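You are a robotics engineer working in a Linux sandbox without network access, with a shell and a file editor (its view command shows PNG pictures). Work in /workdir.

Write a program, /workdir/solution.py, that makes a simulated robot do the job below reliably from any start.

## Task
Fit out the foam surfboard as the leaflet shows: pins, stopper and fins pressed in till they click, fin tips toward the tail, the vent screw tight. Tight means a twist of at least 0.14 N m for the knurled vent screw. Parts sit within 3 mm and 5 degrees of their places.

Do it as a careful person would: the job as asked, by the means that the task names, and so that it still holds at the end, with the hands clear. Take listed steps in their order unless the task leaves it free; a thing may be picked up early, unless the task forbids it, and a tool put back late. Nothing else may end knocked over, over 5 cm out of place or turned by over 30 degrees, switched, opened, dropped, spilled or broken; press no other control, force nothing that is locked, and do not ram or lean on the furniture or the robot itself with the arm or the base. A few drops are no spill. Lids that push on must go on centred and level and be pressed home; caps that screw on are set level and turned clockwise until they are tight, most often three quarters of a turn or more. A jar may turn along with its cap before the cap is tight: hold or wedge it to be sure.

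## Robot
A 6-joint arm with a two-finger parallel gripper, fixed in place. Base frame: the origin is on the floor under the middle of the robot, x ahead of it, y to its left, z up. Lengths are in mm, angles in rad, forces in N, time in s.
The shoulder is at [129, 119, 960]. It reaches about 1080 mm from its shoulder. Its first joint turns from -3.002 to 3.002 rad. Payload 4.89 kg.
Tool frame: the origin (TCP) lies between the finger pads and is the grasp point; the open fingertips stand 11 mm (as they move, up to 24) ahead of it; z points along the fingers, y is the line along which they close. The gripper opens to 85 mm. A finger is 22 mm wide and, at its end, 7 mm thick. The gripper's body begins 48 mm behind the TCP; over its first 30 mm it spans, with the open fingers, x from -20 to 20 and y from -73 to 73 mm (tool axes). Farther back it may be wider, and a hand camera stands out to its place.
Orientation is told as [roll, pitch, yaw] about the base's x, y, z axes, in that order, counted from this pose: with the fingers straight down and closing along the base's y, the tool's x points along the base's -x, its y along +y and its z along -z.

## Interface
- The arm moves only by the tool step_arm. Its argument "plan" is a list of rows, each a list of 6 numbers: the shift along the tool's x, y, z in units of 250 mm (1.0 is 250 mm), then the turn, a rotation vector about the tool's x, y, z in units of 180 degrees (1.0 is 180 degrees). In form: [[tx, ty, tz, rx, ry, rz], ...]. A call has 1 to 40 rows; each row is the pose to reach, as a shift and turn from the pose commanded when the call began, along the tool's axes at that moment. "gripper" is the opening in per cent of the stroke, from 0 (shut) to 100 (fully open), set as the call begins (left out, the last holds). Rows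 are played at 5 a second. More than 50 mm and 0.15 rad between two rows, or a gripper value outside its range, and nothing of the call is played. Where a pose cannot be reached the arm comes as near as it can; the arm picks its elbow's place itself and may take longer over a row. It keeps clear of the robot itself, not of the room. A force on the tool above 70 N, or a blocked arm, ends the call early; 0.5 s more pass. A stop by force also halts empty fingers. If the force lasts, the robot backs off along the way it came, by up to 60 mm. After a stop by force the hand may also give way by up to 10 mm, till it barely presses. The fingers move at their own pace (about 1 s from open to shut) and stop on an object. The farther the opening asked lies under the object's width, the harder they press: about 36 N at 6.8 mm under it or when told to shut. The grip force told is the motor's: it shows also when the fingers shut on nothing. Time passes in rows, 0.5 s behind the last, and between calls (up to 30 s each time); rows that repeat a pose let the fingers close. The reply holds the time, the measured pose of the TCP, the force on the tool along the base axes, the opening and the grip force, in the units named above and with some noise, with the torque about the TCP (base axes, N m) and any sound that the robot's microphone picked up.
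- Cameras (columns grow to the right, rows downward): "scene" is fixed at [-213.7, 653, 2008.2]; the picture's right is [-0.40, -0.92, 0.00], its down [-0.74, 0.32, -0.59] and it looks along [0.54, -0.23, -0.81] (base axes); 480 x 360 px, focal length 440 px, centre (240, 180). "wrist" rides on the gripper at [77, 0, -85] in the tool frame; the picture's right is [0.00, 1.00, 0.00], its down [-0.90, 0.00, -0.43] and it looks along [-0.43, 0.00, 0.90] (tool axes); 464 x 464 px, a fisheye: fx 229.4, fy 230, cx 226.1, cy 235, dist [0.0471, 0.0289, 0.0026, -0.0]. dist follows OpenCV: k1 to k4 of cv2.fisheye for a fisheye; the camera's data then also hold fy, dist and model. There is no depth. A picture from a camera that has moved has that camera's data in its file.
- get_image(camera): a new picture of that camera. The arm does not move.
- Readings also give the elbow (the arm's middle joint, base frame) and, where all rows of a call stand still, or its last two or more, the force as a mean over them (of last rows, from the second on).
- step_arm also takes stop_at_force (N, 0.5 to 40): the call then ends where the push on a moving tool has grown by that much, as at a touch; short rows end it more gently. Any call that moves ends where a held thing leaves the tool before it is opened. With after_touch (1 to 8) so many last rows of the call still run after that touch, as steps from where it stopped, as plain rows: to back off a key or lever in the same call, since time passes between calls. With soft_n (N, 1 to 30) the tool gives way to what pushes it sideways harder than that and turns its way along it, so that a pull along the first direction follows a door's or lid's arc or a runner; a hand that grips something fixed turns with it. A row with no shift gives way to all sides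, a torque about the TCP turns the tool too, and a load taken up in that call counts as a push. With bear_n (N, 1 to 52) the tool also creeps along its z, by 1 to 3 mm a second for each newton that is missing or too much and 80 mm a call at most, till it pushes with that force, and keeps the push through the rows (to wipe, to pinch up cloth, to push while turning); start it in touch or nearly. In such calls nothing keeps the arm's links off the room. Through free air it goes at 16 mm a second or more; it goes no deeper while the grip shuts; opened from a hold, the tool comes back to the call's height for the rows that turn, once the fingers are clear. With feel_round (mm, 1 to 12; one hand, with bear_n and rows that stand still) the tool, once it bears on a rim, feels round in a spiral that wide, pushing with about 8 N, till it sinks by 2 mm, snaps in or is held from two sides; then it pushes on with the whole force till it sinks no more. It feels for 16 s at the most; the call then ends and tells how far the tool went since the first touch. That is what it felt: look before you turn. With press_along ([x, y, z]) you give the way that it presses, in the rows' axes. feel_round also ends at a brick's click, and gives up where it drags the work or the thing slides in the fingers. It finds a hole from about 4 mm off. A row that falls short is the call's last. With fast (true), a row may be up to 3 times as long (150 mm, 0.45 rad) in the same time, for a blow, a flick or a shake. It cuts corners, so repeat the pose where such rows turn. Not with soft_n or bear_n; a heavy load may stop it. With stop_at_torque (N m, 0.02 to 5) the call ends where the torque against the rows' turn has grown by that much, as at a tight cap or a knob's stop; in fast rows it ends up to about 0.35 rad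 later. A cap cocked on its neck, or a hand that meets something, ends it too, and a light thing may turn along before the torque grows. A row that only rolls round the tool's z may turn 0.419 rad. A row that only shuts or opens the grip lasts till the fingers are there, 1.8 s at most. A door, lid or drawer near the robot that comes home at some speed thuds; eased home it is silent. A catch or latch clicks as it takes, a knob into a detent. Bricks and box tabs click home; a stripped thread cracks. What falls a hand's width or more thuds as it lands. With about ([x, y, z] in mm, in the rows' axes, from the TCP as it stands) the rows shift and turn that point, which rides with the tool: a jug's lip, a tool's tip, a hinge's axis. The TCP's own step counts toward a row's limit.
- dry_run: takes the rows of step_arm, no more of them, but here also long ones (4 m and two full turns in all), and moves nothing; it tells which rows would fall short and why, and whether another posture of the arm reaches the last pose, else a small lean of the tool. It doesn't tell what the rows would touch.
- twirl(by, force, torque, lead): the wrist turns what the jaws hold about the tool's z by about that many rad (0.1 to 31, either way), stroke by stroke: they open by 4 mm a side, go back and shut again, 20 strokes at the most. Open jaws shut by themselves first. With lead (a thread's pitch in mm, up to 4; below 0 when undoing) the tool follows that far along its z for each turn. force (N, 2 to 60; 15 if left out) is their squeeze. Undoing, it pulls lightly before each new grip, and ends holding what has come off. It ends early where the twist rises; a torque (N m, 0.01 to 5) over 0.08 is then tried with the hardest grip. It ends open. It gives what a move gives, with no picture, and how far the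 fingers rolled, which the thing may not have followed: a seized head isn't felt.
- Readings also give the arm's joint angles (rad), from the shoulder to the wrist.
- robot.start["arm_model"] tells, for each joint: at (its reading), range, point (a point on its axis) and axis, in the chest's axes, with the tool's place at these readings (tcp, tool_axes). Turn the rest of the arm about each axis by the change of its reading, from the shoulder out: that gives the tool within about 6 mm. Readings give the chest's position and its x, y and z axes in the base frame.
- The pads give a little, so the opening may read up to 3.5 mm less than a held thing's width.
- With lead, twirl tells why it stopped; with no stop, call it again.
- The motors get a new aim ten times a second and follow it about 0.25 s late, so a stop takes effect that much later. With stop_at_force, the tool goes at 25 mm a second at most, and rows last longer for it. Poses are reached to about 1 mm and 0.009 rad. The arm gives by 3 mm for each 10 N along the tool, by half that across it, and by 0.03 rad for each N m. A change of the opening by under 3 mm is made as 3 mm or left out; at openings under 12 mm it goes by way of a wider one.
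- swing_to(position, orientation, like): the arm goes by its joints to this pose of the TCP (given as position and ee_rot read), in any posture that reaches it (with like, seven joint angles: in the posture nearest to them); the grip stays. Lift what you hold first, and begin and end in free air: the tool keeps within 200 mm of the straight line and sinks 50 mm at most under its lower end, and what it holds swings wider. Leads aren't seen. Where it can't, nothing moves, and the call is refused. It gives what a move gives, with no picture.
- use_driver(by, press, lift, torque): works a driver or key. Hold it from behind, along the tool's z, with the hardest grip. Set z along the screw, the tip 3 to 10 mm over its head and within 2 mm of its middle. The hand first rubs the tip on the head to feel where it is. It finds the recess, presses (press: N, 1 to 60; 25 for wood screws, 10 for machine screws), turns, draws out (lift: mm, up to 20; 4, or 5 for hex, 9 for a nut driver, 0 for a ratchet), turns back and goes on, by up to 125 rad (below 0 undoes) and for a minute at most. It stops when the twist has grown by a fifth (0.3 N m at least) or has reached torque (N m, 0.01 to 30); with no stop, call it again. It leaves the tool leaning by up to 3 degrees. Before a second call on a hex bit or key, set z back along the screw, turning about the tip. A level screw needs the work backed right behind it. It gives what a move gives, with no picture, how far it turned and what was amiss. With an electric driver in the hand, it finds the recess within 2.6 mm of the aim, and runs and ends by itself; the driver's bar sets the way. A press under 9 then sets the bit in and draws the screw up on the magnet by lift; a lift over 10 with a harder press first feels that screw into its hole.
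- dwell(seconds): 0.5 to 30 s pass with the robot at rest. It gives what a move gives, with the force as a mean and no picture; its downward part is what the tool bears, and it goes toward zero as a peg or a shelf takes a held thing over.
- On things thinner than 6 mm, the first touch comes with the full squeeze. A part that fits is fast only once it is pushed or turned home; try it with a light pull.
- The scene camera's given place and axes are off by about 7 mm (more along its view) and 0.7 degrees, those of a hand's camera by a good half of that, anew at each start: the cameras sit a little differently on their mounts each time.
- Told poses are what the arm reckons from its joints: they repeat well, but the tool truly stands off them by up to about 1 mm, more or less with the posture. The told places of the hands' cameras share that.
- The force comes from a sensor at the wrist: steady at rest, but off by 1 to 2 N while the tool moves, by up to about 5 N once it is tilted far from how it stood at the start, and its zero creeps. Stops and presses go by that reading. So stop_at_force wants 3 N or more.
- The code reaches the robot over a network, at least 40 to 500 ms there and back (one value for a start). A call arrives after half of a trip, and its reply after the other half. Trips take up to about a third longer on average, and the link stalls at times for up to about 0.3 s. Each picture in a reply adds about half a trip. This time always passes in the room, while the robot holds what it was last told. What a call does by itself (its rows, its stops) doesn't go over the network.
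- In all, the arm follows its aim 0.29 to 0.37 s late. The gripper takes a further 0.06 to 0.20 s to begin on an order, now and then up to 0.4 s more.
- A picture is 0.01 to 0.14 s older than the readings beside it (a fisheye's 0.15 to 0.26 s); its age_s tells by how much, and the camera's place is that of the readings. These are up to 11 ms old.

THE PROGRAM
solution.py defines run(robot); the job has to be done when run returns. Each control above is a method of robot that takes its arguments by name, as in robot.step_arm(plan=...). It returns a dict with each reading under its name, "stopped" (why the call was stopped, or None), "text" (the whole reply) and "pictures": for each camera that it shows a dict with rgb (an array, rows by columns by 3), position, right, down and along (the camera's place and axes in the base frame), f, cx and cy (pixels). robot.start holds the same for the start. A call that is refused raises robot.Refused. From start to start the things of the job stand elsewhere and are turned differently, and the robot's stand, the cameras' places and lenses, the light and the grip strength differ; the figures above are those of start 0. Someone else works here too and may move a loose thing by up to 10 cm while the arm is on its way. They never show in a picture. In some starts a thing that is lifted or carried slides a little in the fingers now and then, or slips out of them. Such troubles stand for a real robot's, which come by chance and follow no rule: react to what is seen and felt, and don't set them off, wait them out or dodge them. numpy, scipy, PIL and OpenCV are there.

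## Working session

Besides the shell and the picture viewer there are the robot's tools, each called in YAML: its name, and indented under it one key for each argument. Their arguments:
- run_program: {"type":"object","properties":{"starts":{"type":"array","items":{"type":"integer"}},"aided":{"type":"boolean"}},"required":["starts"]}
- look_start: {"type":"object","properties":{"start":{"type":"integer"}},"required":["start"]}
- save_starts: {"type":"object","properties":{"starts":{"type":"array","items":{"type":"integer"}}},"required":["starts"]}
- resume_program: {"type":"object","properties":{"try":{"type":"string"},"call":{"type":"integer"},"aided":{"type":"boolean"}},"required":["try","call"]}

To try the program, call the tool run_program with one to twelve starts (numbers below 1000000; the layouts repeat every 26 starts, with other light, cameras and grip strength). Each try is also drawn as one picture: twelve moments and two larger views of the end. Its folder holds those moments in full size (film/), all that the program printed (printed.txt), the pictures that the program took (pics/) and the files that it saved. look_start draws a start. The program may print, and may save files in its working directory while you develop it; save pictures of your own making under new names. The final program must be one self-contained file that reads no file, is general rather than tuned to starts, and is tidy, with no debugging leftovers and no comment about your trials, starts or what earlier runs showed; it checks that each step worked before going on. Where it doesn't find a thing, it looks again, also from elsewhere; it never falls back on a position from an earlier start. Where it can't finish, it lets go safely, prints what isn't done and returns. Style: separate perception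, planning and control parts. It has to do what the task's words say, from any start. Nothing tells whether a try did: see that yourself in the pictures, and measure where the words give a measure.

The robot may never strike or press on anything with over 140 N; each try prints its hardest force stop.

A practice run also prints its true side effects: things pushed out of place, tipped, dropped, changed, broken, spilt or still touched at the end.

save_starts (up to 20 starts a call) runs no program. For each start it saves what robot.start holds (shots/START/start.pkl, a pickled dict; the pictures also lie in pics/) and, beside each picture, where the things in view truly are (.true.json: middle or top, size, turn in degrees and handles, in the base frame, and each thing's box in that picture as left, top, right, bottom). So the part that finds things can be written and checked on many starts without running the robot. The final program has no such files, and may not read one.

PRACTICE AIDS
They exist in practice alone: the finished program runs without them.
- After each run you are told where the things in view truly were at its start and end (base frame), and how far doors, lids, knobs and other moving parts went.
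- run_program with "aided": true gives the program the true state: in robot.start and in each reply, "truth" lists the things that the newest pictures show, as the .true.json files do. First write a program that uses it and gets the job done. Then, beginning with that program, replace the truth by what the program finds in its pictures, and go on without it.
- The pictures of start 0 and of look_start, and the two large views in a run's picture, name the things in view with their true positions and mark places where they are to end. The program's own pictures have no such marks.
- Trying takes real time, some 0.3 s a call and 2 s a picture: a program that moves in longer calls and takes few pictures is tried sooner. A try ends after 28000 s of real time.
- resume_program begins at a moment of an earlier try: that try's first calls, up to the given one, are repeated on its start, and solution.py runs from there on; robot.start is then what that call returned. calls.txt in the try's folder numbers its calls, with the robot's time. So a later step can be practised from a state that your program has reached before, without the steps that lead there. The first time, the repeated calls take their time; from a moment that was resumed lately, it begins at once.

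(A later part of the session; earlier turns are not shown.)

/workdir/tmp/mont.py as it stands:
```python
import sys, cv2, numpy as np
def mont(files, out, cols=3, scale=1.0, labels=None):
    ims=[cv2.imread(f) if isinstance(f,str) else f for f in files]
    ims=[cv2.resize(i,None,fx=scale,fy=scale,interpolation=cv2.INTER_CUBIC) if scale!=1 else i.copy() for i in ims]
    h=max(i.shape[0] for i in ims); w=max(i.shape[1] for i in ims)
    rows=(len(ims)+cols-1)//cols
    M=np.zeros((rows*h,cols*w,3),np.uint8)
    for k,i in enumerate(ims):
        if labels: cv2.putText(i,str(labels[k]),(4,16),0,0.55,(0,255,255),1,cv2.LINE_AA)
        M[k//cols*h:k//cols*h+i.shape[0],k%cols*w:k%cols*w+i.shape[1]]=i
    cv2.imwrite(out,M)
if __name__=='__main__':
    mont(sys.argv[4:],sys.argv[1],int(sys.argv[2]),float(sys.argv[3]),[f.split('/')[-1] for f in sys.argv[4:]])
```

```bash
cd /workdir; cat src/6_planning.py src/7_control.py src/8_job.py; cat dev/log.py
```

```text
# =============================================================================
# Planning
# =============================================================================

def upright(position, yaw=0.0):
    """A tool pose with the fingers straight down."""
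    return pose(position, turn(Z * yaw) @ DOWN)


def tool_yaw(tool):
    """The turn about the vertical that, with the smallest tilt after it, gives a tool's pose."""
    x, y = tool[:3, 0], tool[:3, 1]
    return math.atan2(-x[1] - y[0], y[1] - x[0])


def aimed(target, away, yaw, tilt):
    """A tool pose `away` mm from a target that it points at, tilted by a rotation vector."""
    rotation = turn(tilt) @ turn(Z * yaw) @ DOWN
    return pose(np.asarray(target) - away * rotation[:, 2], rotation)


class Linkage:
    """Where the arm's wrist stands for a pose of the tool, and whether it gets there."""

    def __init__(self, model, chest):
        points, axes = np.array(model["point"]) + chest, np.array(model["axis"])
        tcp, side = np.array(model["tcp"]) + chest, axes[1]
        self.hub = points[0]
        self.offset = (tcp - points[0]) @ side
        self.length = (tcp - points[5]) @ axes[6]
        self.stub = (points[5] - tcp) @ axes[5]
        self.span = np.linalg.norm(np.cross(np.diff(points[[1, 3, 4]], axis=0), side), axis=1).sum()
        self.roll_limit = model["range"][-1][1]

    def wrist(self, tools):
        """The three wrist joints' centres and the last joint's angle, for an array of poses."""
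        along = tools[..., :3, 2]
        last = tools[..., :3, 3] - self.length * along
        out = last - self.hub
        radius = np.maximum(np.hypot(out[..., 0], out[..., 1]), abs(self.offset) + 1)
        azimuth = np.arctan2(out[..., 1], out[..., 0]) - np.arcsin(self.offset / radius)
        side = np.stack([-np.sin(azimuth), np.cos(azimuth), np.zeros_like(azimuth)], axis=-1)
        back = unit(np.cross(side, along))
        middle = last + self.stub * back
        across = tools[..., :3, 0]
        roll = np.arctan2((np.cross(back, across) * along).sum(axis=-1), (back * across).sum(axis=-1))
        return np.stack([last, middle, middle - self.offset * side], axis=-2), roll

    def stretch(self, tools):
        """How far the two long links must reach."""
        return np.linalg.norm(self.wrist(tools)[0][..., 2, :] - self.hub, axis=-1)

    def reaches(self, tools):
        stretch, roll = self.stretch(tools), self.wrist(tools)[1]
        return (stretch < self.span - 3) & (stretch > 200) & (np.abs(roll) < self.roll_limit - 0.08)

    def drawn_in(self, tool):
        """The pose, moved toward the robot as far as is needed to reach it."""
        inward = unit((self.hub - tool[:3, 3]) * (1, 1, 0))
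        while self.stretch(tool) > self.span - 6 and np.hypot(*(self.hub - tool[:3, 3])[:2]) > 300:
            tool = shifted(tool, 3 * inward)
        return tool

    def line(self, start, end, step, turn_step=0.13):
        """Poses on a straight way, turning the way round that the last joint allows."""
        tilts = [turn_vector(swing(-Z, tool[:3, 2])) for tool in (start, end)]
        yaws = [tool_yaw(start), tool_yaw(end)]
        rolls = self.wrist(np.array([start, end]))[1]
        spin = wrap(yaws[1] - yaws[0] + rolls[1] - rolls[0]) - (rolls[1] - rolls[0])
        angle = abs(spin) + np.linalg.norm(tilts[1] - tilts[0])
        count = max(1, math.ceil(distance(start, end) / step), math.ceil(angle / turn_step))
        return [pose((1 - share) * start[:3, 3] + share * end[:3, 3],
                     turn((1 - share) * tilts[0] + share * tilts[1]) @ turn(Z * (yaws[0] + share * spin)) @ DOWN)
                for share in np.arange(1, count + 1) / count]


@dataclass
class Move:
    """A way to take hold of a part, and the pose to leave it in."""
    manner: str         # "fit", "stick" (loosely into a hole), "lay" (on the deck) or "drag"
    start: np.ndarray   # the part's pose
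    hold: np.ndarray    # the tool's pose in the part's frame
    width: float
    goal: np.ndarray


def opening_for(width):
    return min(width + 13, FULL_OPENING)


def ways_to_hold(part):
    """Every grasp with the jaws closing about level, the plainest first: (cost, start, hold, width)."""
    kind, frame = part.kind, part.pose
    if kind.form == "plug" and abs(frame[2, 2]) < 0.999:
        level = unit(np.cross(Z, frame[:3, 2]))
        frame = pose(frame[:3, 3], np.column_stack([np.cross(level, frame[:3, 2]), level, frame[:3, 2]]))
    rolls = (0, -0.1, 0.1, -0.2, 0.2) if kind.form == "box" and lean(frame) < 0.3 else (0,)
    angles = list(itertools.product(np.arange(-7, 8) * 0.17, rolls))
    tilts = Rotation.from_euler("YX", angles).as_matrix()
    spots = [(0, 8), (0, 5), (0, 2), (-6, 8), (6, 8), (-6, 4), (6, 4), (-9, 9), (9, 9)]
    ways = []
    for start, grip, sign in itertools.product(kind.alike(frame), kind.grips, (1, -1)):
        axis, up = sign * unit(np.array(grip.axis, float)), start[2, :3]
        if abs(axis @ up) > (0.05 if kind.form == "plug" else 0.4) or (sign < 0 and kind.symmetry > 1 and not axis[2]):
            continue
        down = unit(axis * (axis @ up) - up)
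        for (pitch, roll), rotation in zip(angles, np.column_stack([np.cross(axis, down), axis, down]) @ tilts):
            for rank, (side, depth) in enumerate(spots):
                hold = pose(grip.point + rotation @ (side, 0, depth - fingertip(grip.width)), rotation)
                ways.append((grip.cost + pitch ** 2 + 3 * abs(roll) + rank / 20, start, hold, grip.width))
    return sorted(ways, key=lambda way: way[0] + abs(tool_yaw(way[1] @ way[2])) / 8)


class Planner:
    """Knows what stands where, and finds grasps and routes that keep clear of it."""

    ROOMY = 20.0
    RISES = (0, 10, 22, 36, 52, 70, 95)

    def __init__(self, linkage, parts):
        self.linkage, self.parts = linkage, parts
        self.bench = min(place(part.pose, part.kind.corners)[:, 2].min() for part in parts)
        self.floors = [block((-900, -900, self.bench - 99), (900, 900, self.bench))]
        for form, rim in (("plug", (20, 20, 0)), ("fin", (8, 18, 0))):
            group = [part for part in parts if part.kind.form == form]
            feet = np.vstack([place(part.pose, part.kind.corners[np.abs(part.kind.corners[:, 2]) < 1])
                              for part in group])
            top = np.median([part.position[2] for part in group]) - 0.5
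            self.floors.append(block((*(feet.min(axis=0) - rim)[:2], self.bench - 9),
                                     (*(feet.max(axis=0) + rim)[:2], top)))
        self.unseen = []
        for side in (-1, 1):
            front = 70 + max([part.position[0] for part in parts if part.position[1] * side > 0], default=100)
            self.unseen.append(block((front, side * 215, self.bench), (900, side * 900, self.bench + 280)))

    def solids(self, skip=None):
        """Everything that can hide a part."""
        return [BOARD] + [solid for part in self.parts if part is not skip for solid in part.solids]

    def obstacles(self, skip=None):
        """Solids, each with the room that is to be left round it."""
        loose = [(solid, 0.0 if lean(part.pose) < 0.05 and abs(part.position[2]) < 2 else 1.5)
                 for part in self.parts if part is not skip for solid in part.solids]
        return loose + [(solid, 0.0) for solid in [BOARD] + self.floors + self.unseen]

    def room(self, balls, radii, obstacles):
        """The smallest gap between each set of balls and the obstacles, up to ROOMY."""
        gaps = np.full(len(balls), self.ROOMY)
        reach = radii[:, None] + self.ROOMY
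        lows, highs = balls - reach, balls + reach
        lowest, highest = lows.min(axis=1), highs.max(axis=1)
        for solid, margin in obstacles:
            low, high = solid.bounds
            sets = np.flatnonzero(((highest > low) & (lowest < high)).all(axis=1))
            which, ball = np.nonzero(((highs[sets] > low) & (lows[sets] < high)).all(axis=2))
            np.minimum.at(gaps, sets[which], solid.gap(balls[sets[which], ball]) - radii[ball] - margin)
        return gaps

    def hand_room(self, tools, opening, obstacles, load=None):
        """The room round the hand, the wrist and a load (given in the tool's frame)."""
        tools = np.array(tools)
        points, radii = hand_balls(round(opening))
        if load is not None:
            points = np.vstack([points, place(load.pose, load.kind.skin)])
        balls = points @ tools[:, :3, :3].transpose(0, 2, 1) + tools[:, None, :3, 3]
        radii = np.r_[radii, np.zeros(len(points) - len(radii)), 62, 62, 62]
        return self.room(np.hstack([balls, self.linkage.wrist(tools)[0]]), radii, obstacles)

    def part_room(self, kind, poses, obstacles):
        return self.room(np.array([place(frame, kind.skin) for frame in poses]), np.zeros(len(kind.skin)), obstacles)

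    def accessible(self, tools, opening, obstacles, margin=0.8):
        """The indices of those tool poses that can be come down to from above."""
        tools = np.array(tools)
        for first in range(0, len(tools), 48):
            batch = np.arange(first, min(first + 48, len(tools)))
            batch = batch[self.linkage.reaches(tools[batch])]
            for rise in self.RISES:
                if len(batch):
                    raised = [shifted(tool, Z * rise) for tool in tools[batch]]
                    batch = batch[self.hand_room(raised, opening, obstacles) > margin + min(rise / 5, 2)]
            yield from batch

    def route(self, start, goal, opening, load=None, skip=None):
        """Waypoints up, across and down again, no higher than is needed; None if there is no way."""
        obstacles = self.obstacles(skip)

        def room(first, second):
            return self.hand_room([first] + self.linkage.line(first, second, 10), opening, obstacles, load).min()

        snug = min(3, *self.hand_room([start, goal], opening, obstacles, load)) - 1.5
        lowest = max(start[2, 3], goal[2, 3])
        for height in lowest + np.arange(0, 340 - min(lowest, 250), 12):
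            up, over = (self.linkage.drawn_in(shifted(tool, Z * (height - tool[2, 3]))) for tool in (start, goal))
            if room(up, over) > 10 and min(room(start, up), room(over, goal)) > snug:
                return [up, over, goal]
        return None

    # ---- choosing what to do with a part ------------------------------------

    def liftable(self, kind, frame, obstacles):
        lifted = [shifted(frame, Z * rise) for rise in range(round(kind.depth) + 4, 110, 10)]
        return self.part_room(kind, lifted, obstacles).min() > 2

    def fitting_move(self, part, seat):
        """Take an upright part from straight above, if it can be lifted and put in like that."""
        kind, obstacles = part.kind, self.obstacles(skip=part)
        if lean(part.pose) > 0.3 or not self.liftable(kind, part.pose, obstacles):
            return None
        holds = [pose((grip.point[0], 0, kind.tips + fingertip(kind.width)), DOWN)
                 for grip in kind.grips if grip.axis == kind.grips[0].axis and grip.cost < 0.3]
        options = sorted(itertools.product(kind.alike(part.pose), holds),
                         key=lambda pair: abs(tool_yaw(pair[0] @ pair[1])) + abs(pair[1][0, 3]) / 100)
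        options = [(start, hold) for start, hold in options
                   if kind.form == "fin" or abs(tool_yaw(start @ hold)) < 2.2]
        opening = opening_for(kind.width)
        for index in self.accessible([start @ hold for start, hold in options], opening, obstacles):
            start, hold = options[index]
            goals = sorted(kind.alike(seat.pose), key=lambda goal: abs(tool_yaw(goal @ hold)))
            for end in self.accessible([shifted(goal @ hold, Z * 6) for goal in goals], opening, obstacles):
                return Move("fit", start, hold, kind.width, goals[end])
        return None

    def open_holds(self, part, limit):
        """The plainest of a part's grasps that the hand has room for."""
        obstacles = self.obstacles(skip=part) + [(solid, 0.0) for solid in part.solids]
        ways, found = ways_to_hold(part), []
        for width in {way[3] for way in ways}:
            same = [way for way in ways if way[3] == width]
            free = self.accessible([start @ hold for _, start, hold, _ in same], opening_for(width), obstacles)
            found += [same[index] for index in itertools.islice(free, limit)]
        return sorted(found, key=lambda way: way[0])

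    def dragging_move(self, part):
        """Slide a part that is hemmed in along the bench, to where the hand has room."""
        kind, obstacles = part.kind, self.obstacles(skip=part)
        beside = [(solid, margin) for solid, margin in obstacles if solid is not self.floors[0]]
        if place(part.pose, kind.corners)[:, 2].min() > self.bench + 5:
            return None
        shifts = sorted(lattice((-140, -140, 0), (140, 140, 0), 10).reshape(-1, 3), key=np.linalg.norm)
        shifts = [shift for shift in shifts[1:] if (part.position + shift)[0] > min(DECK[0][0] + 60, part.position[0] - 1)]
        yaw = wrap(2 * heading(part.pose)) / 2 if kind.form == "box" else 0
        above = upright((*part.position[:2], self.bench + 12 + fingertip(kind.width)), yaw)
        snug = min(3, self.part_room(kind, [part.pose], beside)[0] - 1)
        holds = self.open_holds(part, 40)
        free = self.accessible([shifted(above, shift) for shift in shifts], opening_for(kind.width), obstacles, 5)
        for shift in (shifts[index] for index in itertools.islice(free, 120)):
            way = [shift * share + 2 * Z for share in np.linspace(0, 1, 14)]
            if (self.part_room(kind, [shifted(part.pose, step) for step in way], beside).min() < snug
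                    or not self.liftable(kind, shifted(part.pose, shift), obstacles)):
                continue
            for _, start, hold, width in holds[:12]:
                tools = np.array([shifted(start @ hold, step) for step in way])
                if (self.linkage.reaches(tools).all() and self.hand_room(tools, width, obstacles).min() > 2
                        and list(self.accessible(tools[-1:], opening_for(width), obstacles))):
                    return Move("drag", start, hold, width, shifted(start, shift))
        return None

    def righting_goals(self, part, seat):
        """Poses that bring a fallen part upright or nearer to it: (manner, cost, pose)."""
        kind = part.kind
        if kind.form == "fin" or (kind.form == "plug" and lean(part.pose) < 2.2):
            holes = [seat.pose] + ([] if part.home is None else [part.home])
            return [("stick", rank * 0.3, shifted(goal, Z * (kind.depth - 9)))
                    for rank, hole in enumerate(holes) for goal in kind.alike(hole)]
        tilts = [math.pi / 2 * Y, -math.pi / 2 * Y] if kind.form == "plug" else [0.45 * X, -0.45 * X]
        goals = []
        for spot, tilt, step in itertools.product(FLAT_SPOTS, tilts, range(12)):
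            rotation = turn(Z * step * math.pi / 6) @ turn(tilt)
            goals.append(pose((*spot, 1 - (kind.corners @ rotation[2]).min()), rotation))
        others = [(solid, 0.0) for solid in self.solids(skip=part)[1:]]
        return [("lay", 0.0, goal) for goal, room in zip(goals, self.part_room(kind, goals, others)) if room > 15]

    def righting_move(self, part, seat):
        """Take a fallen part with the hand leaning one way and put it down leaning the other."""
        obstacles = self.obstacles(skip=part)
        if not self.liftable(part.kind, part.pose, obstacles):
            return None
        options = []
        for (cost, start, hold, width), (manner, extra, goal) in itertools.product(
                self.open_holds(part, 150), self.righting_goals(part, seat)):
            end = goal @ hold
            tilt = math.acos(np.clip(-end[2, 2], -1, 1))
            if tilt < 1.6:
                options.append((cost + extra + tilt ** 2 + abs(tool_yaw(end)) / 8,
                                Move(manner, start, hold, width, goal)))
        moves = [move for _, move in sorted(options, key=lambda option: option[0])]
        for width in dict.fromkeys(move.width for move in moves):
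            same = [move for move in moves if move.width == width][:3000]
            for index in self.accessible([move.goal @ move.hold for move in same], opening_for(width), obstacles):
                return same[index]
        return None


# =============================================================================
# Control
# =============================================================================

class Mishap(Exception):
    """A step went wrong in a way that another attempt may mend."""


class Arm:
    """The robot's calls, with poses given in a frame of the caller's choice."""

    def __init__(self, robot):
        self.robot = robot
        self.frame = np.eye(4)
        self.camera = Camera(robot.start["pictures"]["wrist"])
        self.linkage = Linkage(robot.start["arm_model"], np.array(robot.start["chest position"]))
        self.reply = robot.start

    def change_frame(self, frame):
        """Work from now on in a frame that is given in the present one."""
        self.frame = self.frame @ frame
        self.linkage.hub = place(inverse(frame), self.linkage.hub)

    @property
    def tool(self):
        rotation = Rotation.from_euler("xyz", self.reply["ee_rot"]).as_matrix() @ DOWN
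        return inverse(self.frame) @ pose(self.reply["position"], rotation)

    @property
    def opening(self):
        return float(np.clip(self.reply["gripper_width"], 0, FULL_OPENING))

    @property
    def force(self):
        return np.array(self.reply["wrist_force"]) @ self.frame[:3, :3]

    def heard(self, *sounds):
        lines = [line for line in self.reply["text"].splitlines() if "heard" in line]
        return any(sound in line for line in lines for sound in sounds)

    def play(self, tools, opening=None, **options):
        """One call through the given poses. Gives why it stopped, or None."""
        steps = [inverse(self.tool) @ tool for tool in tools]
        plan = [[*(step[:3, 3] / 250).tolist(), *(turn_vector(step[:3, :3]) / math.pi).tolist()]
                for step in steps]
        if opening is not None:
            options["gripper"] = float(np.clip(100 * opening / FULL_OPENING, 0, 100))
        self.reply = self.robot.step_arm(plan=plan, **options)
        stopped = self.reply["stopped"]
        if stopped and "left the tool" in stopped:
            raise Mishap("the part slipped out of the fingers")
        return stopped

    def follow(self, tools, opening=None):
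        """Move through free air."""
        for first in range(0, len(tools), 20):
            stopped = self.play(tools[first:first + 20], opening)
            if stopped:
                raise Mishap(f"the arm was stopped on its way ({stopped})")

    def go(self, tool, step=40.0, opening=None):
        self.follow(self.linkage.line(self.tool, tool, step), opening)

    def look(self):
        """A picture, taken once the arm has come to rest."""
        self.reply = self.robot.dwell(seconds=0.5)
        picture = self.robot.get_image(camera="wrist")["pictures"]["wrist"]
        return View(self.camera, picture, self.frame, self.tool, self.opening)


# =============================================================================
# The job
# =============================================================================

class Unfinished(Exception):
    """The job cannot be carried on."""


class Fitter:
    """Carries out the leaflet's steps and checks each of them."""

    def __init__(self, robot):
        self.arm = Arm(robot)
        self.seats = leaflet()

    def view_from(self, tool):
        self.arm.go(self.arm.linkage.drawn_in(tool))
        return self.arm.look()

    # ---- finding the board --------------------------------------------------

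    def lookouts(self):
        """Views from on high: from where the arm stands, then along arcs round the robot."""
        yield self.arm.look()
        hub, start = self.arm.linkage.hub, self.arm.tool[:3, 3]
        height = max(start[2], hub[2] + 170)
        self.arm.go(upright((*start[:2], height), heading(self.arm.tool @ pose(rotation=DOWN))))
        for radius, azimuths in ((520, (0, 0.6, -0.6)), (640, (-0.9, -0.3, 0.3, 0.9)),
                                 (520, (1.3, 0.6, 0, -0.6, -1.3))):
            for azimuth in azimuths:
                spot = hub + turn(Z * azimuth) @ (radius, 0, height - hub[2])
                yield self.view_from(upright(spot, azimuth))

    def find_board(self):
        arm = self.arm
        for view in self.lookouts():
            board = spot_board(view, np.arange(view.eye[2] - 620, view.eye[2] - 160, 12.0))
            if board is None:
                continue
            over = board @ upright((90, 0, 210))
            arm.go(shifted(arm.tool, Z * max(0, over[2, 3] - arm.tool[2, 3])))
            board = spot_board(self.view_from(over), board[2, 3] + np.arange(-48, 49, 8.0))
            if board is not None and self.measure_board(board):
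                return
        raise Unfinished("the board was not found")

    def measure_board(self, guess):
        """Look at the deck from several sides, and take up the board's frame if it fits."""
        arm = self.arm
        arm.change_frame(guess)
        views = [self.view_from(aimed(*stand)) for stand in (
            ((150, 0, 0), 130, 0, (0, 0, 0)),
            ((150, 110, 0), 70, 0, (0, 0, 0)),
            ((60, 30, 0), 110, 1.5, (0.3, 0, 0)),
            ((70, 0, 0), 110, 0, (0, -0.45, 0)),
            ((50, -20, 0), 70, 0, (0, 0, 0)),
            ((60, -30, 0), 110, -1.5, (-0.3, 0, 0)),
            ((150, -100, 0), 70, 0, (0, 0, 0)),
            ((110, 0, 0), 120, 0, (0, 0.35, 0)))]
        fit = calibrate(views)
        arm.go(arm.linkage.drawn_in(upright((60, 0, 200))))
        if fit is None:
            arm.change_frame(inverse(arm.frame))
            return False
        arm.camera.white = deck_white(views)
        arm.camera.mount = fit[1]
        arm.change_frame(fit[0])
        return True



# ---- dev harness ----
import pickle, sys, time, traceback
LOG=[]; _f=open('log.txt','w')
def L(*a): print(*a,file=_f,flush=True)
_look=Arm.look
def look(self):
    v=_look(self); r=self.robot
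    caller=' < '.join(f.name for f in traceback.extract_stack()[-2:-6:-1])
    LOG.append(dict(n=len(LOG),tag=caller,frame=self.frame.copy(),tool=v.tool,opening=v.opening,mount=self.camera.mount.copy(),white=self.camera.white.copy(),truth=TRUTH[0],clock=self.reply['clock']))
    L('look',len(LOG)-1,caller); return v
Arm.look=look
TRUTH=[None]
class Spy:
    def __init__(s,r): s.r=r; s.start=r.start; s.Refused=r.Refused; s.n=0
    def __getattr__(s,name):
        def call(**k):
            rep=getattr(s.r,name)(**k); s.n+=1
            if 'truth' in rep: TRUTH[0]=rep['truth']
            if name not in('get_image',) and not (name=='dwell' and 'heard' not in rep['text']):
                keys=('clock','position','ee_rot','wrist_force','torque','gripper_width','grasp_force','joint','elbow','chest','stops so far')
                ex=' | '.join(l for l in rep['text'].split('\n') if not l.startswith(keys))
                A=ARM[0]; p=place(inverse(A.frame),np.array(rep.get('position',(0,0,0)))) if A else 0
                L(' #%d'%s.n,name,len(k.get('plan',[])),{a:(round(b,1) if isinstance(b,float) else b) for a,b in k.items() if a!='plan'} or '','t',rep.get('clock'),'p',np.round(p,1),'F',rep.get('wrist_force'),'w',rep.get('gripper_width'),ex[:260])
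            return rep
        return call
ARM=[None]
_ai=Arm.__init__
def _init(self,robot): _ai(self,robot); ARM[0]=self
Arm.__init__=_init
def dump(): pickle.dump(LOG,open('views.pkl','wb'))
```

```bash
cd /workdir; cat src/4_board.py; cat tmp/lib.py; cat dev/e3.py
```

```text
# =============================================================================
# Perception: the board, and the camera's mount
# =============================================================================

def deck_pattern():
    """Points of the deck in and around its openings, and whether each is bare white."""
    around = [(math.cos(a), math.sin(a)) for a in np.arange(8) * math.pi / 4]
    dark = [np.add(ring, np.multiply(way, 9)) for ring in (VENT_RING, LEASH_RING) for way in around]
    bare = [np.add(ring, np.multiply(way, 27)) for ring in (VENT_RING, LEASH_RING) for way in around]
    for spot, x in itertools.product(POCKETS.values(), (-42, -14, 14, 42)):
        dark += [np.add(spot, (x, y)) for y in (-7, 7)]
        bare += [np.add(spot, (x, y)) for y in (-20, 20)]
    bare += [(x, y) for x in (20, 80, 200) for y in (-60, 60)]
    points = np.column_stack([dark + bare, np.zeros(len(dark) + len(bare))])
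    return points, np.arange(len(points)) >= len(dark)


def board_pose(numbers):
    return pose(numbers[:3], turn(Z * numbers[3]))


def spot_board(view, heights):
    """The board's pose from one picture, or None: its pattern is tried round each green spot."""
    points, bare = deck_pattern()
    blue = cv2.GaussianBlur(view.rgb[..., 2], (0, 0), 1.0)
    shade = np.minimum(blue / (cv2.dilate(blue, np.ones((31, 31))) + 1), 0.9)

    def match(spots):
        pixels = view.project(spots)
        weight = view.sees(pixels) + 1e-6
        weight /= weight.sum(axis=-1, keepdims=True)
        seen, meant = (v - (v * weight).sum(axis=-1, keepdims=True) for v in (sample(shade, pixels), bare))
        spread = np.sqrt((weight * seen ** 2).sum(axis=-1) * (weight * meant ** 2).sum(axis=-1))
        share = (weight > 1e-4).mean(axis=-1)
        return (weight * seen * meant).sum(axis=-1) / (spread + 1e-3) * np.minimum(1, share / 0.8)

    count, _, stats, centres = cv2.connectedComponentsWithStats(
        (view.likeness("green") * view.clear > 0.5).astype(np.uint8))
    yaws = np.arange(240) * math.pi / 120
    turned = np.array([(points - (*LEASH_RING, 0)) @ turn(Z * yaw).T for yaw in yaws])
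    best, found = 0.68, None
    for index in sorted(range(1, count), key=lambda i: -stats[i, cv2.CC_STAT_AREA])[:10]:
        ray = view.rays(centres[index])
        if stats[index, cv2.CC_STAT_AREA] < 15 or ray[2] > -0.4:
            continue
        rings = view.eye + np.outer((heights - view.eye[2]) / ray[2], ray)
        scores = match(rings[:, None, None] + turned)
        level, yaw = np.unravel_index(scores.argmax(), scores.shape)
        guess = np.r_[rings[level] - turn(Z * yaws[yaw]) @ (*LEASH_RING, 0), yaws[yaw]]
        fit = minimize(lambda numbers: -match(place(board_pose(numbers), points)), guess,
                       method="Nelder-Mead",
                       options={"initial_simplex": guess + np.eye(5, 4) * (4, 4, 8, 0.02), "maxfev": 150})
        if -fit.fun > best:
            best, found = -fit.fun, board_pose(fit.x)
    return found


def find_circle(view, centre, radius, reach):
    """The pixel at the middle of a dark disc of the deck that lies near `centre`, or None."""
    blue, step = np.ascontiguousarray(view.rgb[..., 2]), 0.5
    half = round(1.5 * radius + 1)
    disc = np.linalg.norm(lattice((-half, -half), (half, half), step), axis=-1) > radius
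    span = np.array([half + reach, half + reach, 0])
    patch = sample(blue, view.project(centre + lattice(-span, span, step)[:, :, 0]))
    scores = cv2.matchTemplate(patch, disc.astype(np.float32), cv2.TM_CCOEFF_NORMED)
    if scores.max() < 0.7:
        return None
    centre = centre + np.r_[np.array(np.unravel_index(scores.argmax(), scores.shape)) * step - reach, 0]
    angles = np.arange(32) * math.pi / 16
    spokes = np.column_stack([np.cos(angles), np.sin(angles), np.zeros(32)])
    radii = radius + np.arange(-25, 26) / 10
    terms = spokes + Z
    for _ in range(2):
        pixels = view.project(centre + spokes[:, None] * radii[:, None])
        if not view.sees(pixels).all():
            return None
        rise = ndimage.gaussian_filter1d(sample(blue, pixels), 5, axis=1, order=1, mode="nearest")
        edges = radii[rise.argmax(axis=1)]
        fit = least_squares(lambda x: terms @ x - edges, (0, 0, radius), loss="soft_l1", f_scale=0.2)
        centre = centre + (*fit.x[:2], 0)
    return view.project(centre) if fit.fun.std() < 0.5 else None


def calibrate(views):
    """Fit the board's pose and the camera's mount to the deck's holes and rings.

    The views are in the frame of a rough guess at the board. Gives both poses,
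    or None if too few circles agree.
    """
    circles = np.array(CIRCLES, float)
    centres = circles * (1, 1, 0)
    camera = views[0].camera
    looseness = np.array([50, 50, 50, 0.5, 8, 8, 8, 0.02, 0.02, 0.02])
    numbers = np.zeros(10)

    def mounted(numbers):
        for view in views:
            view.pose = nudged(view.told @ camera.mount, numbers[4:])
        return place(board_pose(numbers), centres)

    def misses(numbers):
        spots = mounted(numbers)
        shown = {view: view.project(spots) for view in views}
        errors = [shown[view][index] - pixel for view, index, pixel in sightings]
        return np.r_[np.ravel(errors), 0.3 * numbers / looseness]

    for reach in (18, 6, 3):
        spots = mounted(numbers)
        sightings = [(view, index, find_circle(view, spots[index], circles[index, 2], reach))
                     for view in views for index in range(len(circles))]
        sightings = [sighting for sighting in sightings if sighting[2] is not None]
        if len(sightings) < 2.5 * len(views):
            return None
        for scale in (3.0, 0.4):
            fit = least_squares(misses, numbers, loss="cauchy", f_scale=scale, x_scale=looseness)
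            numbers = fit.x
    if len(sightings) < 4 * len(views) or np.median(np.abs(fit.fun)) > 0.4:
        return None
    return board_pose(numbers), nudged(camera.mount, numbers[4:])


def deck_white(views):
    """The colour of the bare deck; its hue is taken where the picture is not burnt out."""
    points, bare = deck_pattern()
    colours = []
    for view in views:
        pixels = view.project(points[bare])
        colours.append(sample(view.rgb, pixels)[view.sees(pixels)])
    colours = np.vstack(colours)
    peaks = colours.max(axis=1)
    sound = colours[peaks <= max(245, np.percentile(peaks, 10))]
    return (np.median(sound / sound[:, 2:], axis=0) * np.median(colours[:, 2])).astype(np.float32)


import glob, pickle, json, os, sys, time
from mont import mont
for f in sorted(glob.glob('/workdir/src/[0-9]_*.py')): exec(compile(open(f).read(),f,'exec'))
def load(f): return pickle.load(open(f,'rb'))
def true_board(T):
    f=[x for x in T if x['name']=='centre fin'][0]; yaw=math.radians(f['yaw']+90); B=turn(Z*yaw)
    return pose(np.array([*f['centre'][:2],830])-B@[130,380,0],B)
def bgr(v,g=1.0): return np.ascontiguousarray((255*(v.rgb[...,::-1]/255)**g).astype(np.uint8))
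def views_of(run):
    d=run if os.path.isdir(run) else '/workdir/runs/'+run
    M=load(d+'/views.pkl'); F=sorted(glob.glob(d+'/pics/*_wrist.png'),key=lambda f:int(os.path.basename(f).split('_')[0]))[1:]
    F=F[len(F)-len(M):]; V=[]
    for m,f in zip(M,F):
        p={k:(np.array(x) if isinstance(x,list) else x) for k,x in json.load(open(f[:-3]+'json')).items()}; p['rgb']=cv2.imread(f)[...,::-1]
        cam=Camera(p); cam.mount=m['mount']; cam.white=m['white']
        v=View(cam,p,m['frame'],m['tool'],m['opening']); v.meta=m; V.append(v)
    return V
KIND={'fin box':(BOX,-4),'push pin':(PIN,-3.5),'knurled vent screw':(VENT,1),'leash stopper':(STOPPER,0),'side fin':(SIDE_FIN,42.5),'centre fin':(CENTRE_FIN,47.5)}
def true_parts(v,truth=None):
    out=[]
    for x in truth or v.meta['truth']:
        if x['name'] not in KIND: continue
        k,dz=KIND[x['name']]; T=pose(x['centre'],turn(Z*math.radians(x['yaw']+90)))@pose((10.5 if k.form=='fin' else 0,0,-dz))
        p=Part(k,inverse(v.meta['frame'])@T); p.tilt=x['tilt']; out.append(p)
    return out
RUNS=['013_start0','013_start2','013_start14']+['014_start%d'%i for i in (1,5,6,11,17,22,45)]
def all_true(V):
    P=[]
    for v in V[-24:]:
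        for p in true_parts(v):
            if not any(distance(p.pose,q.pose)<10 for q in P): P.append(p)
    return P
def rewhite(V):
    c=[v for v in V if 'measure_board' in v.meta['tag']][-8:]; w=deck_white(c)
    for v in V: v.camera.white=w
    return V
def overlay(v,parts,k=2,g=0.8,others=(),crop=None):
    im=cv2.resize(bgr(v,g),None,fx=k,fy=k,interpolation=cv2.INTER_CUBIC); U=[]
    for p in parts:
        P,_=visible_outline(p,v,others); U+=list(v.project(place(p.pose,p.kind.corners))*k)
        for uv in (v.project(P)+.5)*k-.5: cv2.circle(im,(int(round(uv[0])),int(round(uv[1]))),0 if k<3 else 1,(0,255,0) if p.kind.colour not in('green','teal') else (255,0,255),-1)
    if crop:
        c=(np.min(U,0)+np.max(U,0))/2; im=cv2.getRectSubPix(im,(crop,crop),(float(round(c[0])),float(round(c[1]))))
    return im
def true_world(i):
    s=load('/workdir/shots/%d/start.pkl'%i); T={}
    for f in glob.glob('/workdir/shots/%d/pics/*.true.json'%i):
        t=json.load(open(f)); t=t['things'] if isinstance(t,dict) else t
        for x in t: T[(x['name'],*x['centre'])]=x
    T=list(T.values()); B=true_board(T)
    class v: meta=dict(frame=B)
    P=[p for p in true_parts(v,T) if p.kind is BOX]
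    P+=[Part(PIN,pose((u,w,-62))) for u in (-50,0,50) for w in (-265,-325)]+[Part(VENT,pose((105,-265,-62))),Part(STOPPER,pose((105,-325,-62)))]
    P+=[Part(SIDE_FIN,pose((140,w,-67))) for w in (260,320)]+[Part(CENTRE_FIN,pose((140,380,-67)))]
    for p in P: p.home=None if p.kind is BOX else p.pose.copy()
    lk=Linkage(s['arm_model'],np.array(s['chest position'])); lk.hub=place(inverse(B),lk.hub)
    return Planner(lk,P)
def tilt_of(T): return (np.degrees(Rotation.from_matrix(T[:3,:3]@DOWN).as_euler('xyz'))).round().astype(int)
def run(robot):
    job=Fitter(Spy(robot)); arm=job.arm
    try:
        job.find_board()
        print(arm.frame[:3,3].round(2),round(math.degrees(heading(arm.frame)),2),arm.camera.mount[:3,3].round(1),arm.camera.white.round(2),len(LOG))
        for side in (1,-1):
            for u,v in ((140,230),(140,390),(10,390),(10,230)): job.view_from(upright((u,side*v,200)))
        for p in [(-20,-250,20),(30,-340,20),(50,-265,-15),(105,-265,-15),(100,-300,10),(60,-240,60),(60,0,120),(-10,250,90),(-10,380,60),(-30,330,0),(-30,330,110),(150,200,110),(150,320,110),(150,440,110),(140,380,55),(140,260,55),(140,260,150)]:
            if p[1]==0: arm.go(upright(p)); continue
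            job.view_from(upright(p))
    finally: dump()
```

View /workdir/start0/pics/000_scene.png

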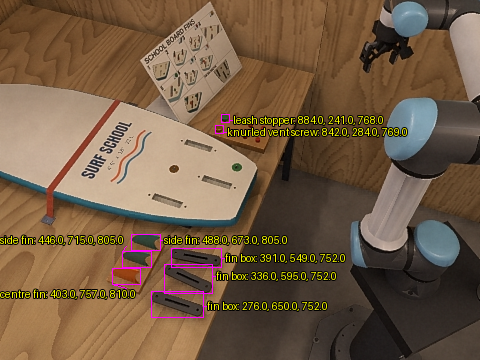

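```bash
cd /workdir; ls -la dev tmp/*.py runs | head -120; 
```

```text
-rw-r--r--  1 agent agent  405 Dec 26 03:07 tmp/b1.py
-rw-r--r--  1 agent agent  693 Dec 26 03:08 tmp/b2.py
-rw-r--r--  1 agent agent 2091 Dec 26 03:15 tmp/c1.py
-rw-r--r--  1 agent agent 2729 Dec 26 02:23 tmp/cal1.py
-rw-r--r--  1 agent agent  400 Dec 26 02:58 tmp/f1.py
-rw-r--r--  1 agent agent  807 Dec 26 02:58 tmp/f2.py
-rw-r--r--  1 agent agent  809 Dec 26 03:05 tmp/h1.py
-rw-r--r--  1 agent agent 3432 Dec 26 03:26 tmp/lib.py
-rw-r--r--  1 agent agent  762 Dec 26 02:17 tmp/mont.py
-rw-r--r--  1 agent agent 1028 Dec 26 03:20 tmp/p1.py
-rw-r--r--  1 agent agent  572 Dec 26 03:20 tmp/p2.py
-rw-r--r--  1 agent agent 2678 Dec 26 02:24 tmp/pk.py
-rw-r--r--  1 agent agent 1403 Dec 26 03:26 tmp/q1.py
-rw-r--r--  1 agent agent 1080 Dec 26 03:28 tmp/q2.py
-rw-r--r--  1 agent agent  192 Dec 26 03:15 tmp/v1.py

dev:
total 28
drwxr-xr-x 2 agent agent 4096 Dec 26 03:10 .
drwxr-xr-x 9 agent agent 4096 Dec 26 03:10 ..
-rw-r--r-- 1 agent agent 3936 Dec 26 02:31 base.py
-rw-r--r-- 1 agent agent 1434 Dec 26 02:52 e1.py
-rw-r--r-- 1 agent agent 3118 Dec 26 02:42 e2.py
-rw-r--r-- 1 agent agent  729 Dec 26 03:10 e3.py
-rw-r--r-- 1 agent agent 1653 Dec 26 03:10 log.py

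runs:
total 136
drwxr-xr-x 34 agent agent 4096 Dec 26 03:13 .
drwxr-xr-x  9 agent agent 4096 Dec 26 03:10 ..
drwxr-xr-x  3 agent agent 4096 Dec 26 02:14 002_start1
drwxr-xr-x  4 agent agent 4096 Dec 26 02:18 004_start4
drwxr-xr-x  4 agent agent 4096 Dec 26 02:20 005_start4
drwxr-xr-x  4 agent agent 4096 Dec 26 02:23 006_start4
drwxr-xr-x  4 agent agent 4096 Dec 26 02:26 007_start4
drwxr-xr-x  4 agent agent 4096 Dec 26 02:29 008_start4
drwxr-xr-x  4 agent agent 4096 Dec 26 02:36 009_start4
drwxr-xr-x  4 agent agent 4096 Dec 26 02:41 010_start0
drwxr-xr-x  4 agent agent 4096 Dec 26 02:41 010_start1
drwxr-xr-x  4 agent agent 4096 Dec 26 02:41 010_start2
drwxr-xr-x  4 agent agent 4096 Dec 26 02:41 010_start3
drwxr-xr-x  4 agent agent 4096 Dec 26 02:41 010_start5
drwxr-xr-x  4 agent agent 4096 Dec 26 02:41 010_start6
drwxr-xr-x  4 agent agent 4096 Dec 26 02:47 011_start10
drwxr-xr-x  4 agent agent 4096 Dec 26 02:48 011_start11
drwxr-xr-x  4 agent agent 4096 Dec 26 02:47 011_start2
drwxr-xr-x  4 agent agent 4096 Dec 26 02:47 011_start28
drwxr-xr-x  4 agent agent 4096 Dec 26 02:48 011_start30
drwxr-xr-x  4 agent agent 4096 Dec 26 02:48 011_start7
drwxr-xr-x  4 agent agent 4096 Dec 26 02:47 011_start8
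drwxr-xr-x  4 agent agent 4096 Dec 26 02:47 011_start9
drwxr-xr-x  4 agent agent 4096 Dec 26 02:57 012_start4
drwxr-xr-x  4 agent agent 4096 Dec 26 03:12 013_start0
drwxr-xr-x  4 agent agent 4096 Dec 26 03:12 013_start14
drwxr-xr-x  4 agent agent 4096 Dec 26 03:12 013_start2
drwxr-xr-x  4 agent agent 4096 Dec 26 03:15 014_start1
drwxr-xr-x  4 agent agent 4096 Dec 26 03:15 014_start11
drwxr-xr-x  4 agent agent 4096 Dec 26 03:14 014_start17
drwxr-xr-x  4 agent agent 4096 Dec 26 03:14 014_start22
drwxr-xr-x  4 agent agent 4096 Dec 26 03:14 014_start45
drwxr-xr-x  4 agent agent 4096 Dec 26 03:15 014_start5
drwxr-xr-x  4 agent agent 4096 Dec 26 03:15 014_start6
```

```bash
cd /workdir; cat dev/base.py dev/e2.py; cat tmp/p1.py; ls runs/011_start9; head -c 2500 runs/011_start9/printed.txt
```

```text
import math, pickle, time
import numpy as np, cv2
from scipy.spatial.transform import Rotation as Rot

R0 = np.diag([-1.0, 1.0, -1.0])
def rot_of(rpy): return Rot.from_euler('xyz', rpy).as_matrix() @ R0
def rpy_of(R): return Rot.from_matrix(R @ R0).as_euler('xyz')
def down(yaw): return rot_of([0, 0, yaw])
CAM_P = np.array([77., 0, -85]); CAM_Z = np.array([-0.4305, 0, 0.9025])

class Arm:
    def __init__(s, robot):
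        s.r = robot; s.take(robot.start); s.n = 0
    def take(s, rep):
        s.rep = rep
        if 'position' in rep:
            s.p = np.array(rep['position'], float); s.R = rot_of(rep['ee_rot'])
        return rep
    def rows(s, p, R, step=45., turn=0.14):
        d = s.R.T @ (np.array(p, float) - s.p); w = Rot.from_matrix(s.R.T @ R).as_rotvec()
        n = max(1, math.ceil(np.linalg.norm(d) / step), math.ceil(np.linalg.norm(w) / turn))
        return [list(d * k / n / 250) + list(w * k / n / math.pi) for k in range(1, n + 1)]
    def move(s, p, R=None, step=45., hold=0, quiet=False, **kw):
        R = s.R if R is None else R
        rows = s.rows(p, R, step); rows += [rows[-1]] * hold
        rep = s.take(s.r.step_arm(plan=rows, **kw))
        if not quiet: s.say('move')
        return rep
    def say(s, tag=''):
        r = s.rep
        print(tag, 't', r.get('clock'), 'p', r.get('position'), 'rot', r.get('ee_rot'), 'F', r.get('wrist_force'), 'T', r.get('torque'), 'w', r.get('gripper_width'), 'gf', r.get('grasp_force'), 'stop', r.get('stopped'))
    def shot(s, name, cam='wrist'):
        rep = s.r.get_image(camera=cam)
        pic = rep['pictures'][cam]
        pickle.dump(dict(pic, tcp=s.p, R=s.R, truth=rep.get('truth')), open(name + '.pkl', 'wb'))
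        return pic
def cam_pose(eye, target, upish):
    """tool pose that puts the camera at eye looking at target; upish: picture's up"""
    z = np.array(target, float) - eye; z /= np.linalg.norm(z)
    x = np.cross(z, upish); x /= np.linalg.norm(x); y = np.cross(z, x)
    C = np.column_stack([x, y, z])
    Ct = np.column_stack([[0, 1, 0], [-0.9025, 0, -0.4305], CAM_Z])
    R = Rot.from_matrix(C @ Ct.T).as_matrix()
    return np.array(eye) - R @ CAM_P, R
def tip(w): return 11 + math.sqrt(57.5**2 - (37 - (85.4 - w) / 2)**2) - 44
def extra(rep):
    keys = ('clock','position','ee_rot','wrist_force','torque','gripper_width','grasp_force','joint','elbow','chest','stops so far')
    return ' | '.join(l for l in rep['text'].split('\n') if not l.startswith(keys))
def _say(s, tag=''):
    r = s.rep
    print(tag, r.get('clock'), r.get('position'), r.get('ee_rot'), 'F', r.get('wrist_force'), 'T', r.get('torque'), 'w', r.get('gripper_width'), r.get('grasp_force'), extra(r))
Arm.say = _say
def settle(a, p, R, tol=0.35):
    for i in range(4):
        a.move(p, R, quiet=True)
        if np.linalg.norm(a.p - p) < tol: break
    a.say('settled %d' % i)
def rel(a, dz, step=45., hold=0, tag='rel', **kw):
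    n = max(1, math.ceil(abs(dz) / step)); rows = [[0, 0, dz * k / n / 250, 0, 0, 0] for k in range(1, n + 1)]
    a.take(a.r.step_arm(plan=rows + [rows[-1]] * hold, **kw)); a.say(tag)
def grip(a, w): rel(a, 0, tag='grip', gripper=w / 0.85)
def true(a, name):
    t = a.r.get_image(camera='scene')['truth']
    t = t['things'] if isinstance(t, dict) else t
    print('   TRUE', [(x['centre'], x['yaw'], x['tilt']) for x in t if name in x['name']])
def truth(a, name, near):
    t = a.r.get_image(camera='wrist')['truth']
    c = [x for x in t if name in x['name']]
    x = min(c, key=lambda x: np.hypot(x['centre'][0]-near[0], x['centre'][1]-near[1]))
    return np.array(x['centre']), math.radians(x['yaw'] + 90), x['tilt']
def _say(s, tag=''):
    r = s.rep
    print(tag, r.get('clock'), r.get('position'), 'F', r.get('wrist_force'), 'T', r.get('torque'), 'w', r.get('gripper_width'), r.get('grasp_force'), extra(r).replace("the commanded pose now lies on the row's line, as far along as the tool got",''))
Arm.say = _say
def run(robot):
    a = Arm(robot); Arm.say = lambda s, tag='': None
    T = robot.start['truth']
    f=[x for x in T if x['name']=='centre fin'][0]; Y=math.radians(f['yaw']+90); B=Rot.from_euler('z',Y).as_matrix()
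    O=np.array([*f['centre'][:2],830])-B@[130,380,0]
    W=lambda u,v,z: np.array([*(O+B@[u,v,0])[:2],z])
    R=down(Y)
    def cur(name,near,pick=False):
        c=[x for x in a.rep['truth'] if name in x['name'] and not (pick and name=='box' and (np.array(x['centre'])-O)@B[:,1]<255)] or [x for x in a.rep['truth'] if name in x['name']]
        x=min(c,key=lambda x:np.linalg.norm(np.array(x['centre'])-near)); return np.array(x['centre']),math.radians(x['yaw']+90),x['tilt']
    def look(): a.rep['truth']=robot.get_image(camera='wrist')['truth']
    def go(p,R,**k): a.move(p,R,quiet=True,**k)
    jobs=[('box',x['centre'],t,755,34,8,950,0) for x,t in zip(sorted([x for x in T if 'box' in x['name']],key=lambda x:-(np.array(x['centre'])-O)@B[:,1])[:2],[(0,0),(120,122)])]
    jobs+=[('pin',W(u,v,765),t,769.5,18,32.5,930,0) for (u,v),t in zip([(-50,-265),(-50,-325),(0,-265),(0,-325),(50,-265),(50,-325)],[(-64,0),(64,0),(56,122),(184,122),(56,-122),(184,-122)])]
    jobs+=[('stopper',W(105,-325,768),(-40,-80),770,30,19,930,0),('vent',W(105,-265,769),(155,0),770,28,17,930,0)]
    jobs+=[('side fin',W(130,260,805),(120,122),800,7,64,1040,10),('centre fin',W(130,380,810),(0,0),800,7,64,1040,10)]
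    go([*a.p[:2],1100],a.R)
    for n,(name,c,t,z,w,h,H,du) in enumerate(jobs):
        c=np.array(c,float); go([*a.p[:2],max(H,a.p[2])],a.R); go([*c[:2],max(H,a.p[2])],R,gripper=(w+16)/.85)
        go([*c[:2],900 if du else 830],R); look()
        for i in range(3):
            c2,yaw,_=cur(name,c,True); Rg=down(yaw) if name=='box' else R
            if np.linalg.norm(c2-c)>4: print(n,name,'MOVED',i,(c2-c)@B,a.rep['clock']); go([*a.p[:2],830],a.R); go([*c2[:2],830],Rg)
            c=c2; g=np.array([*(c+B@[du,0,0])[:2],z+tip(w)]); go(g,Rg)
        grip(a,0); off0=a.R.T@(cur(name,c)[0]-a.p); log=[]; bad=False
        def chk(tag):
            nonlocal bad
            q,_,tilt=cur(name,a.p+a.R@off0); d=a.R.T@(q-a.p)-off0
            if (np.abs(d).max()>1.7 or tilt>2 or 'heard' in a.rep['text'] or a.rep['stopped']):
                log.append(f"{tag} t={a.rep['clock']} d={d.round(1)} tilt={tilt} w={a.rep['gripper_width']} at={((q-O)@B).round()} {extra(a.rep)[:90]}"); bad=True
        P=W(*t,830)
        rel(a,-10,step=3); chk('lift0 F%s'%a.rep['wrist_force']); rel(a,-15,step=3); chk('lift'); go([*a.p[:2],H],Rg); chk('up'); p0=a.p.copy()
        for k in (1,2): go(p0+(np.array([*P[:2],H])-p0)*k/2,R); chk('carry%d'%k)
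        for k in range(3): go(P+[0,0,h+(18 if name=='box' else 0)-(8 if name=='box' else 0)+tip(w)],R)
        chk('over')
        if log:
            print(n,name,'\n   '.join(log[:1]+log[1:][-1:])); a.shot('bad%d'%n)
        rel(a,0,hold=12,bear_n=8 if name in('box','vent') else 24); txt=extra(a.rep)
        grip(a,w+14); rel(a,-40); q,_,tilt=cur(name,P)
        if 'snap' not in txt and name not in ('box','vent'): print(n,name,'NO SNAP',((q-P)@B).round(1),tilt)
from lib import *
for r in RUNS:
    V=rewhite(views_of(r)); P=all_true(V); V=V[-24:]; out=[]; t=time.time()
    for views,lo,hi,kinds in ((V[:4],(-130,150,-100),(210,470,40),((BOX,3),(SIDE_FIN,2),(CENTRE_FIN,1))),(V[4:8],(-130,-470,-100),(210,-150,-20),((PIN,6),(VENT,1),(STOPPER,1)))):
        vol=ColourVolume(views,np.array(lo),hi,4,[BOARD])
        for k,n in kinds:
            F=vol.parts(k,k.rests[:1],[],n); E=[]
            for f in F:
                q=min([p for p in P if p.kind is k],key=lambda p:distance(p.pose,f.pose)); ft=fit_part(f,views,slack_of(k,1,1e-3,.01),[BOARD],(2,))
                E.append([*(f.position-q.position),math.degrees(wrap(2*(heading(f.pose)-heading(q.pose)))/2) if k.form!='plug' else 0,math.degrees(lean(f.pose)),ft.quality])
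            E=np.array(E).reshape(-1,6)
            out.append('%s %d/%d '%(k.colour,len(F),n)+('e%s q%.2f'%(' '.join('%.1f'%x for x in E[np.abs(E).argmax(0),range(6)][:5]),E[:,5].min()) if len(F) else ''))
    print(r,'%.0fs'%(time.time()-t),' | '.join(out))
bad4.pkl
calls.txt
film
film.png
pics
printed.txt
solution.py
4 pin carry1 t=119.8 d=[  4.6 -61.4  62.4] tilt=84 w=0.0 at=[  23. -134.    9.] stopped in row 5: the held thing left the tool; the commanded pose is now the measured one
   over t=124.3 d=[  -8.1 -121.9   23.5] tilt=0 w=0.0 at=[64.  0.  5.] 
4 pin NO SNAP [   8.2 -121.7    5. ] 0
```

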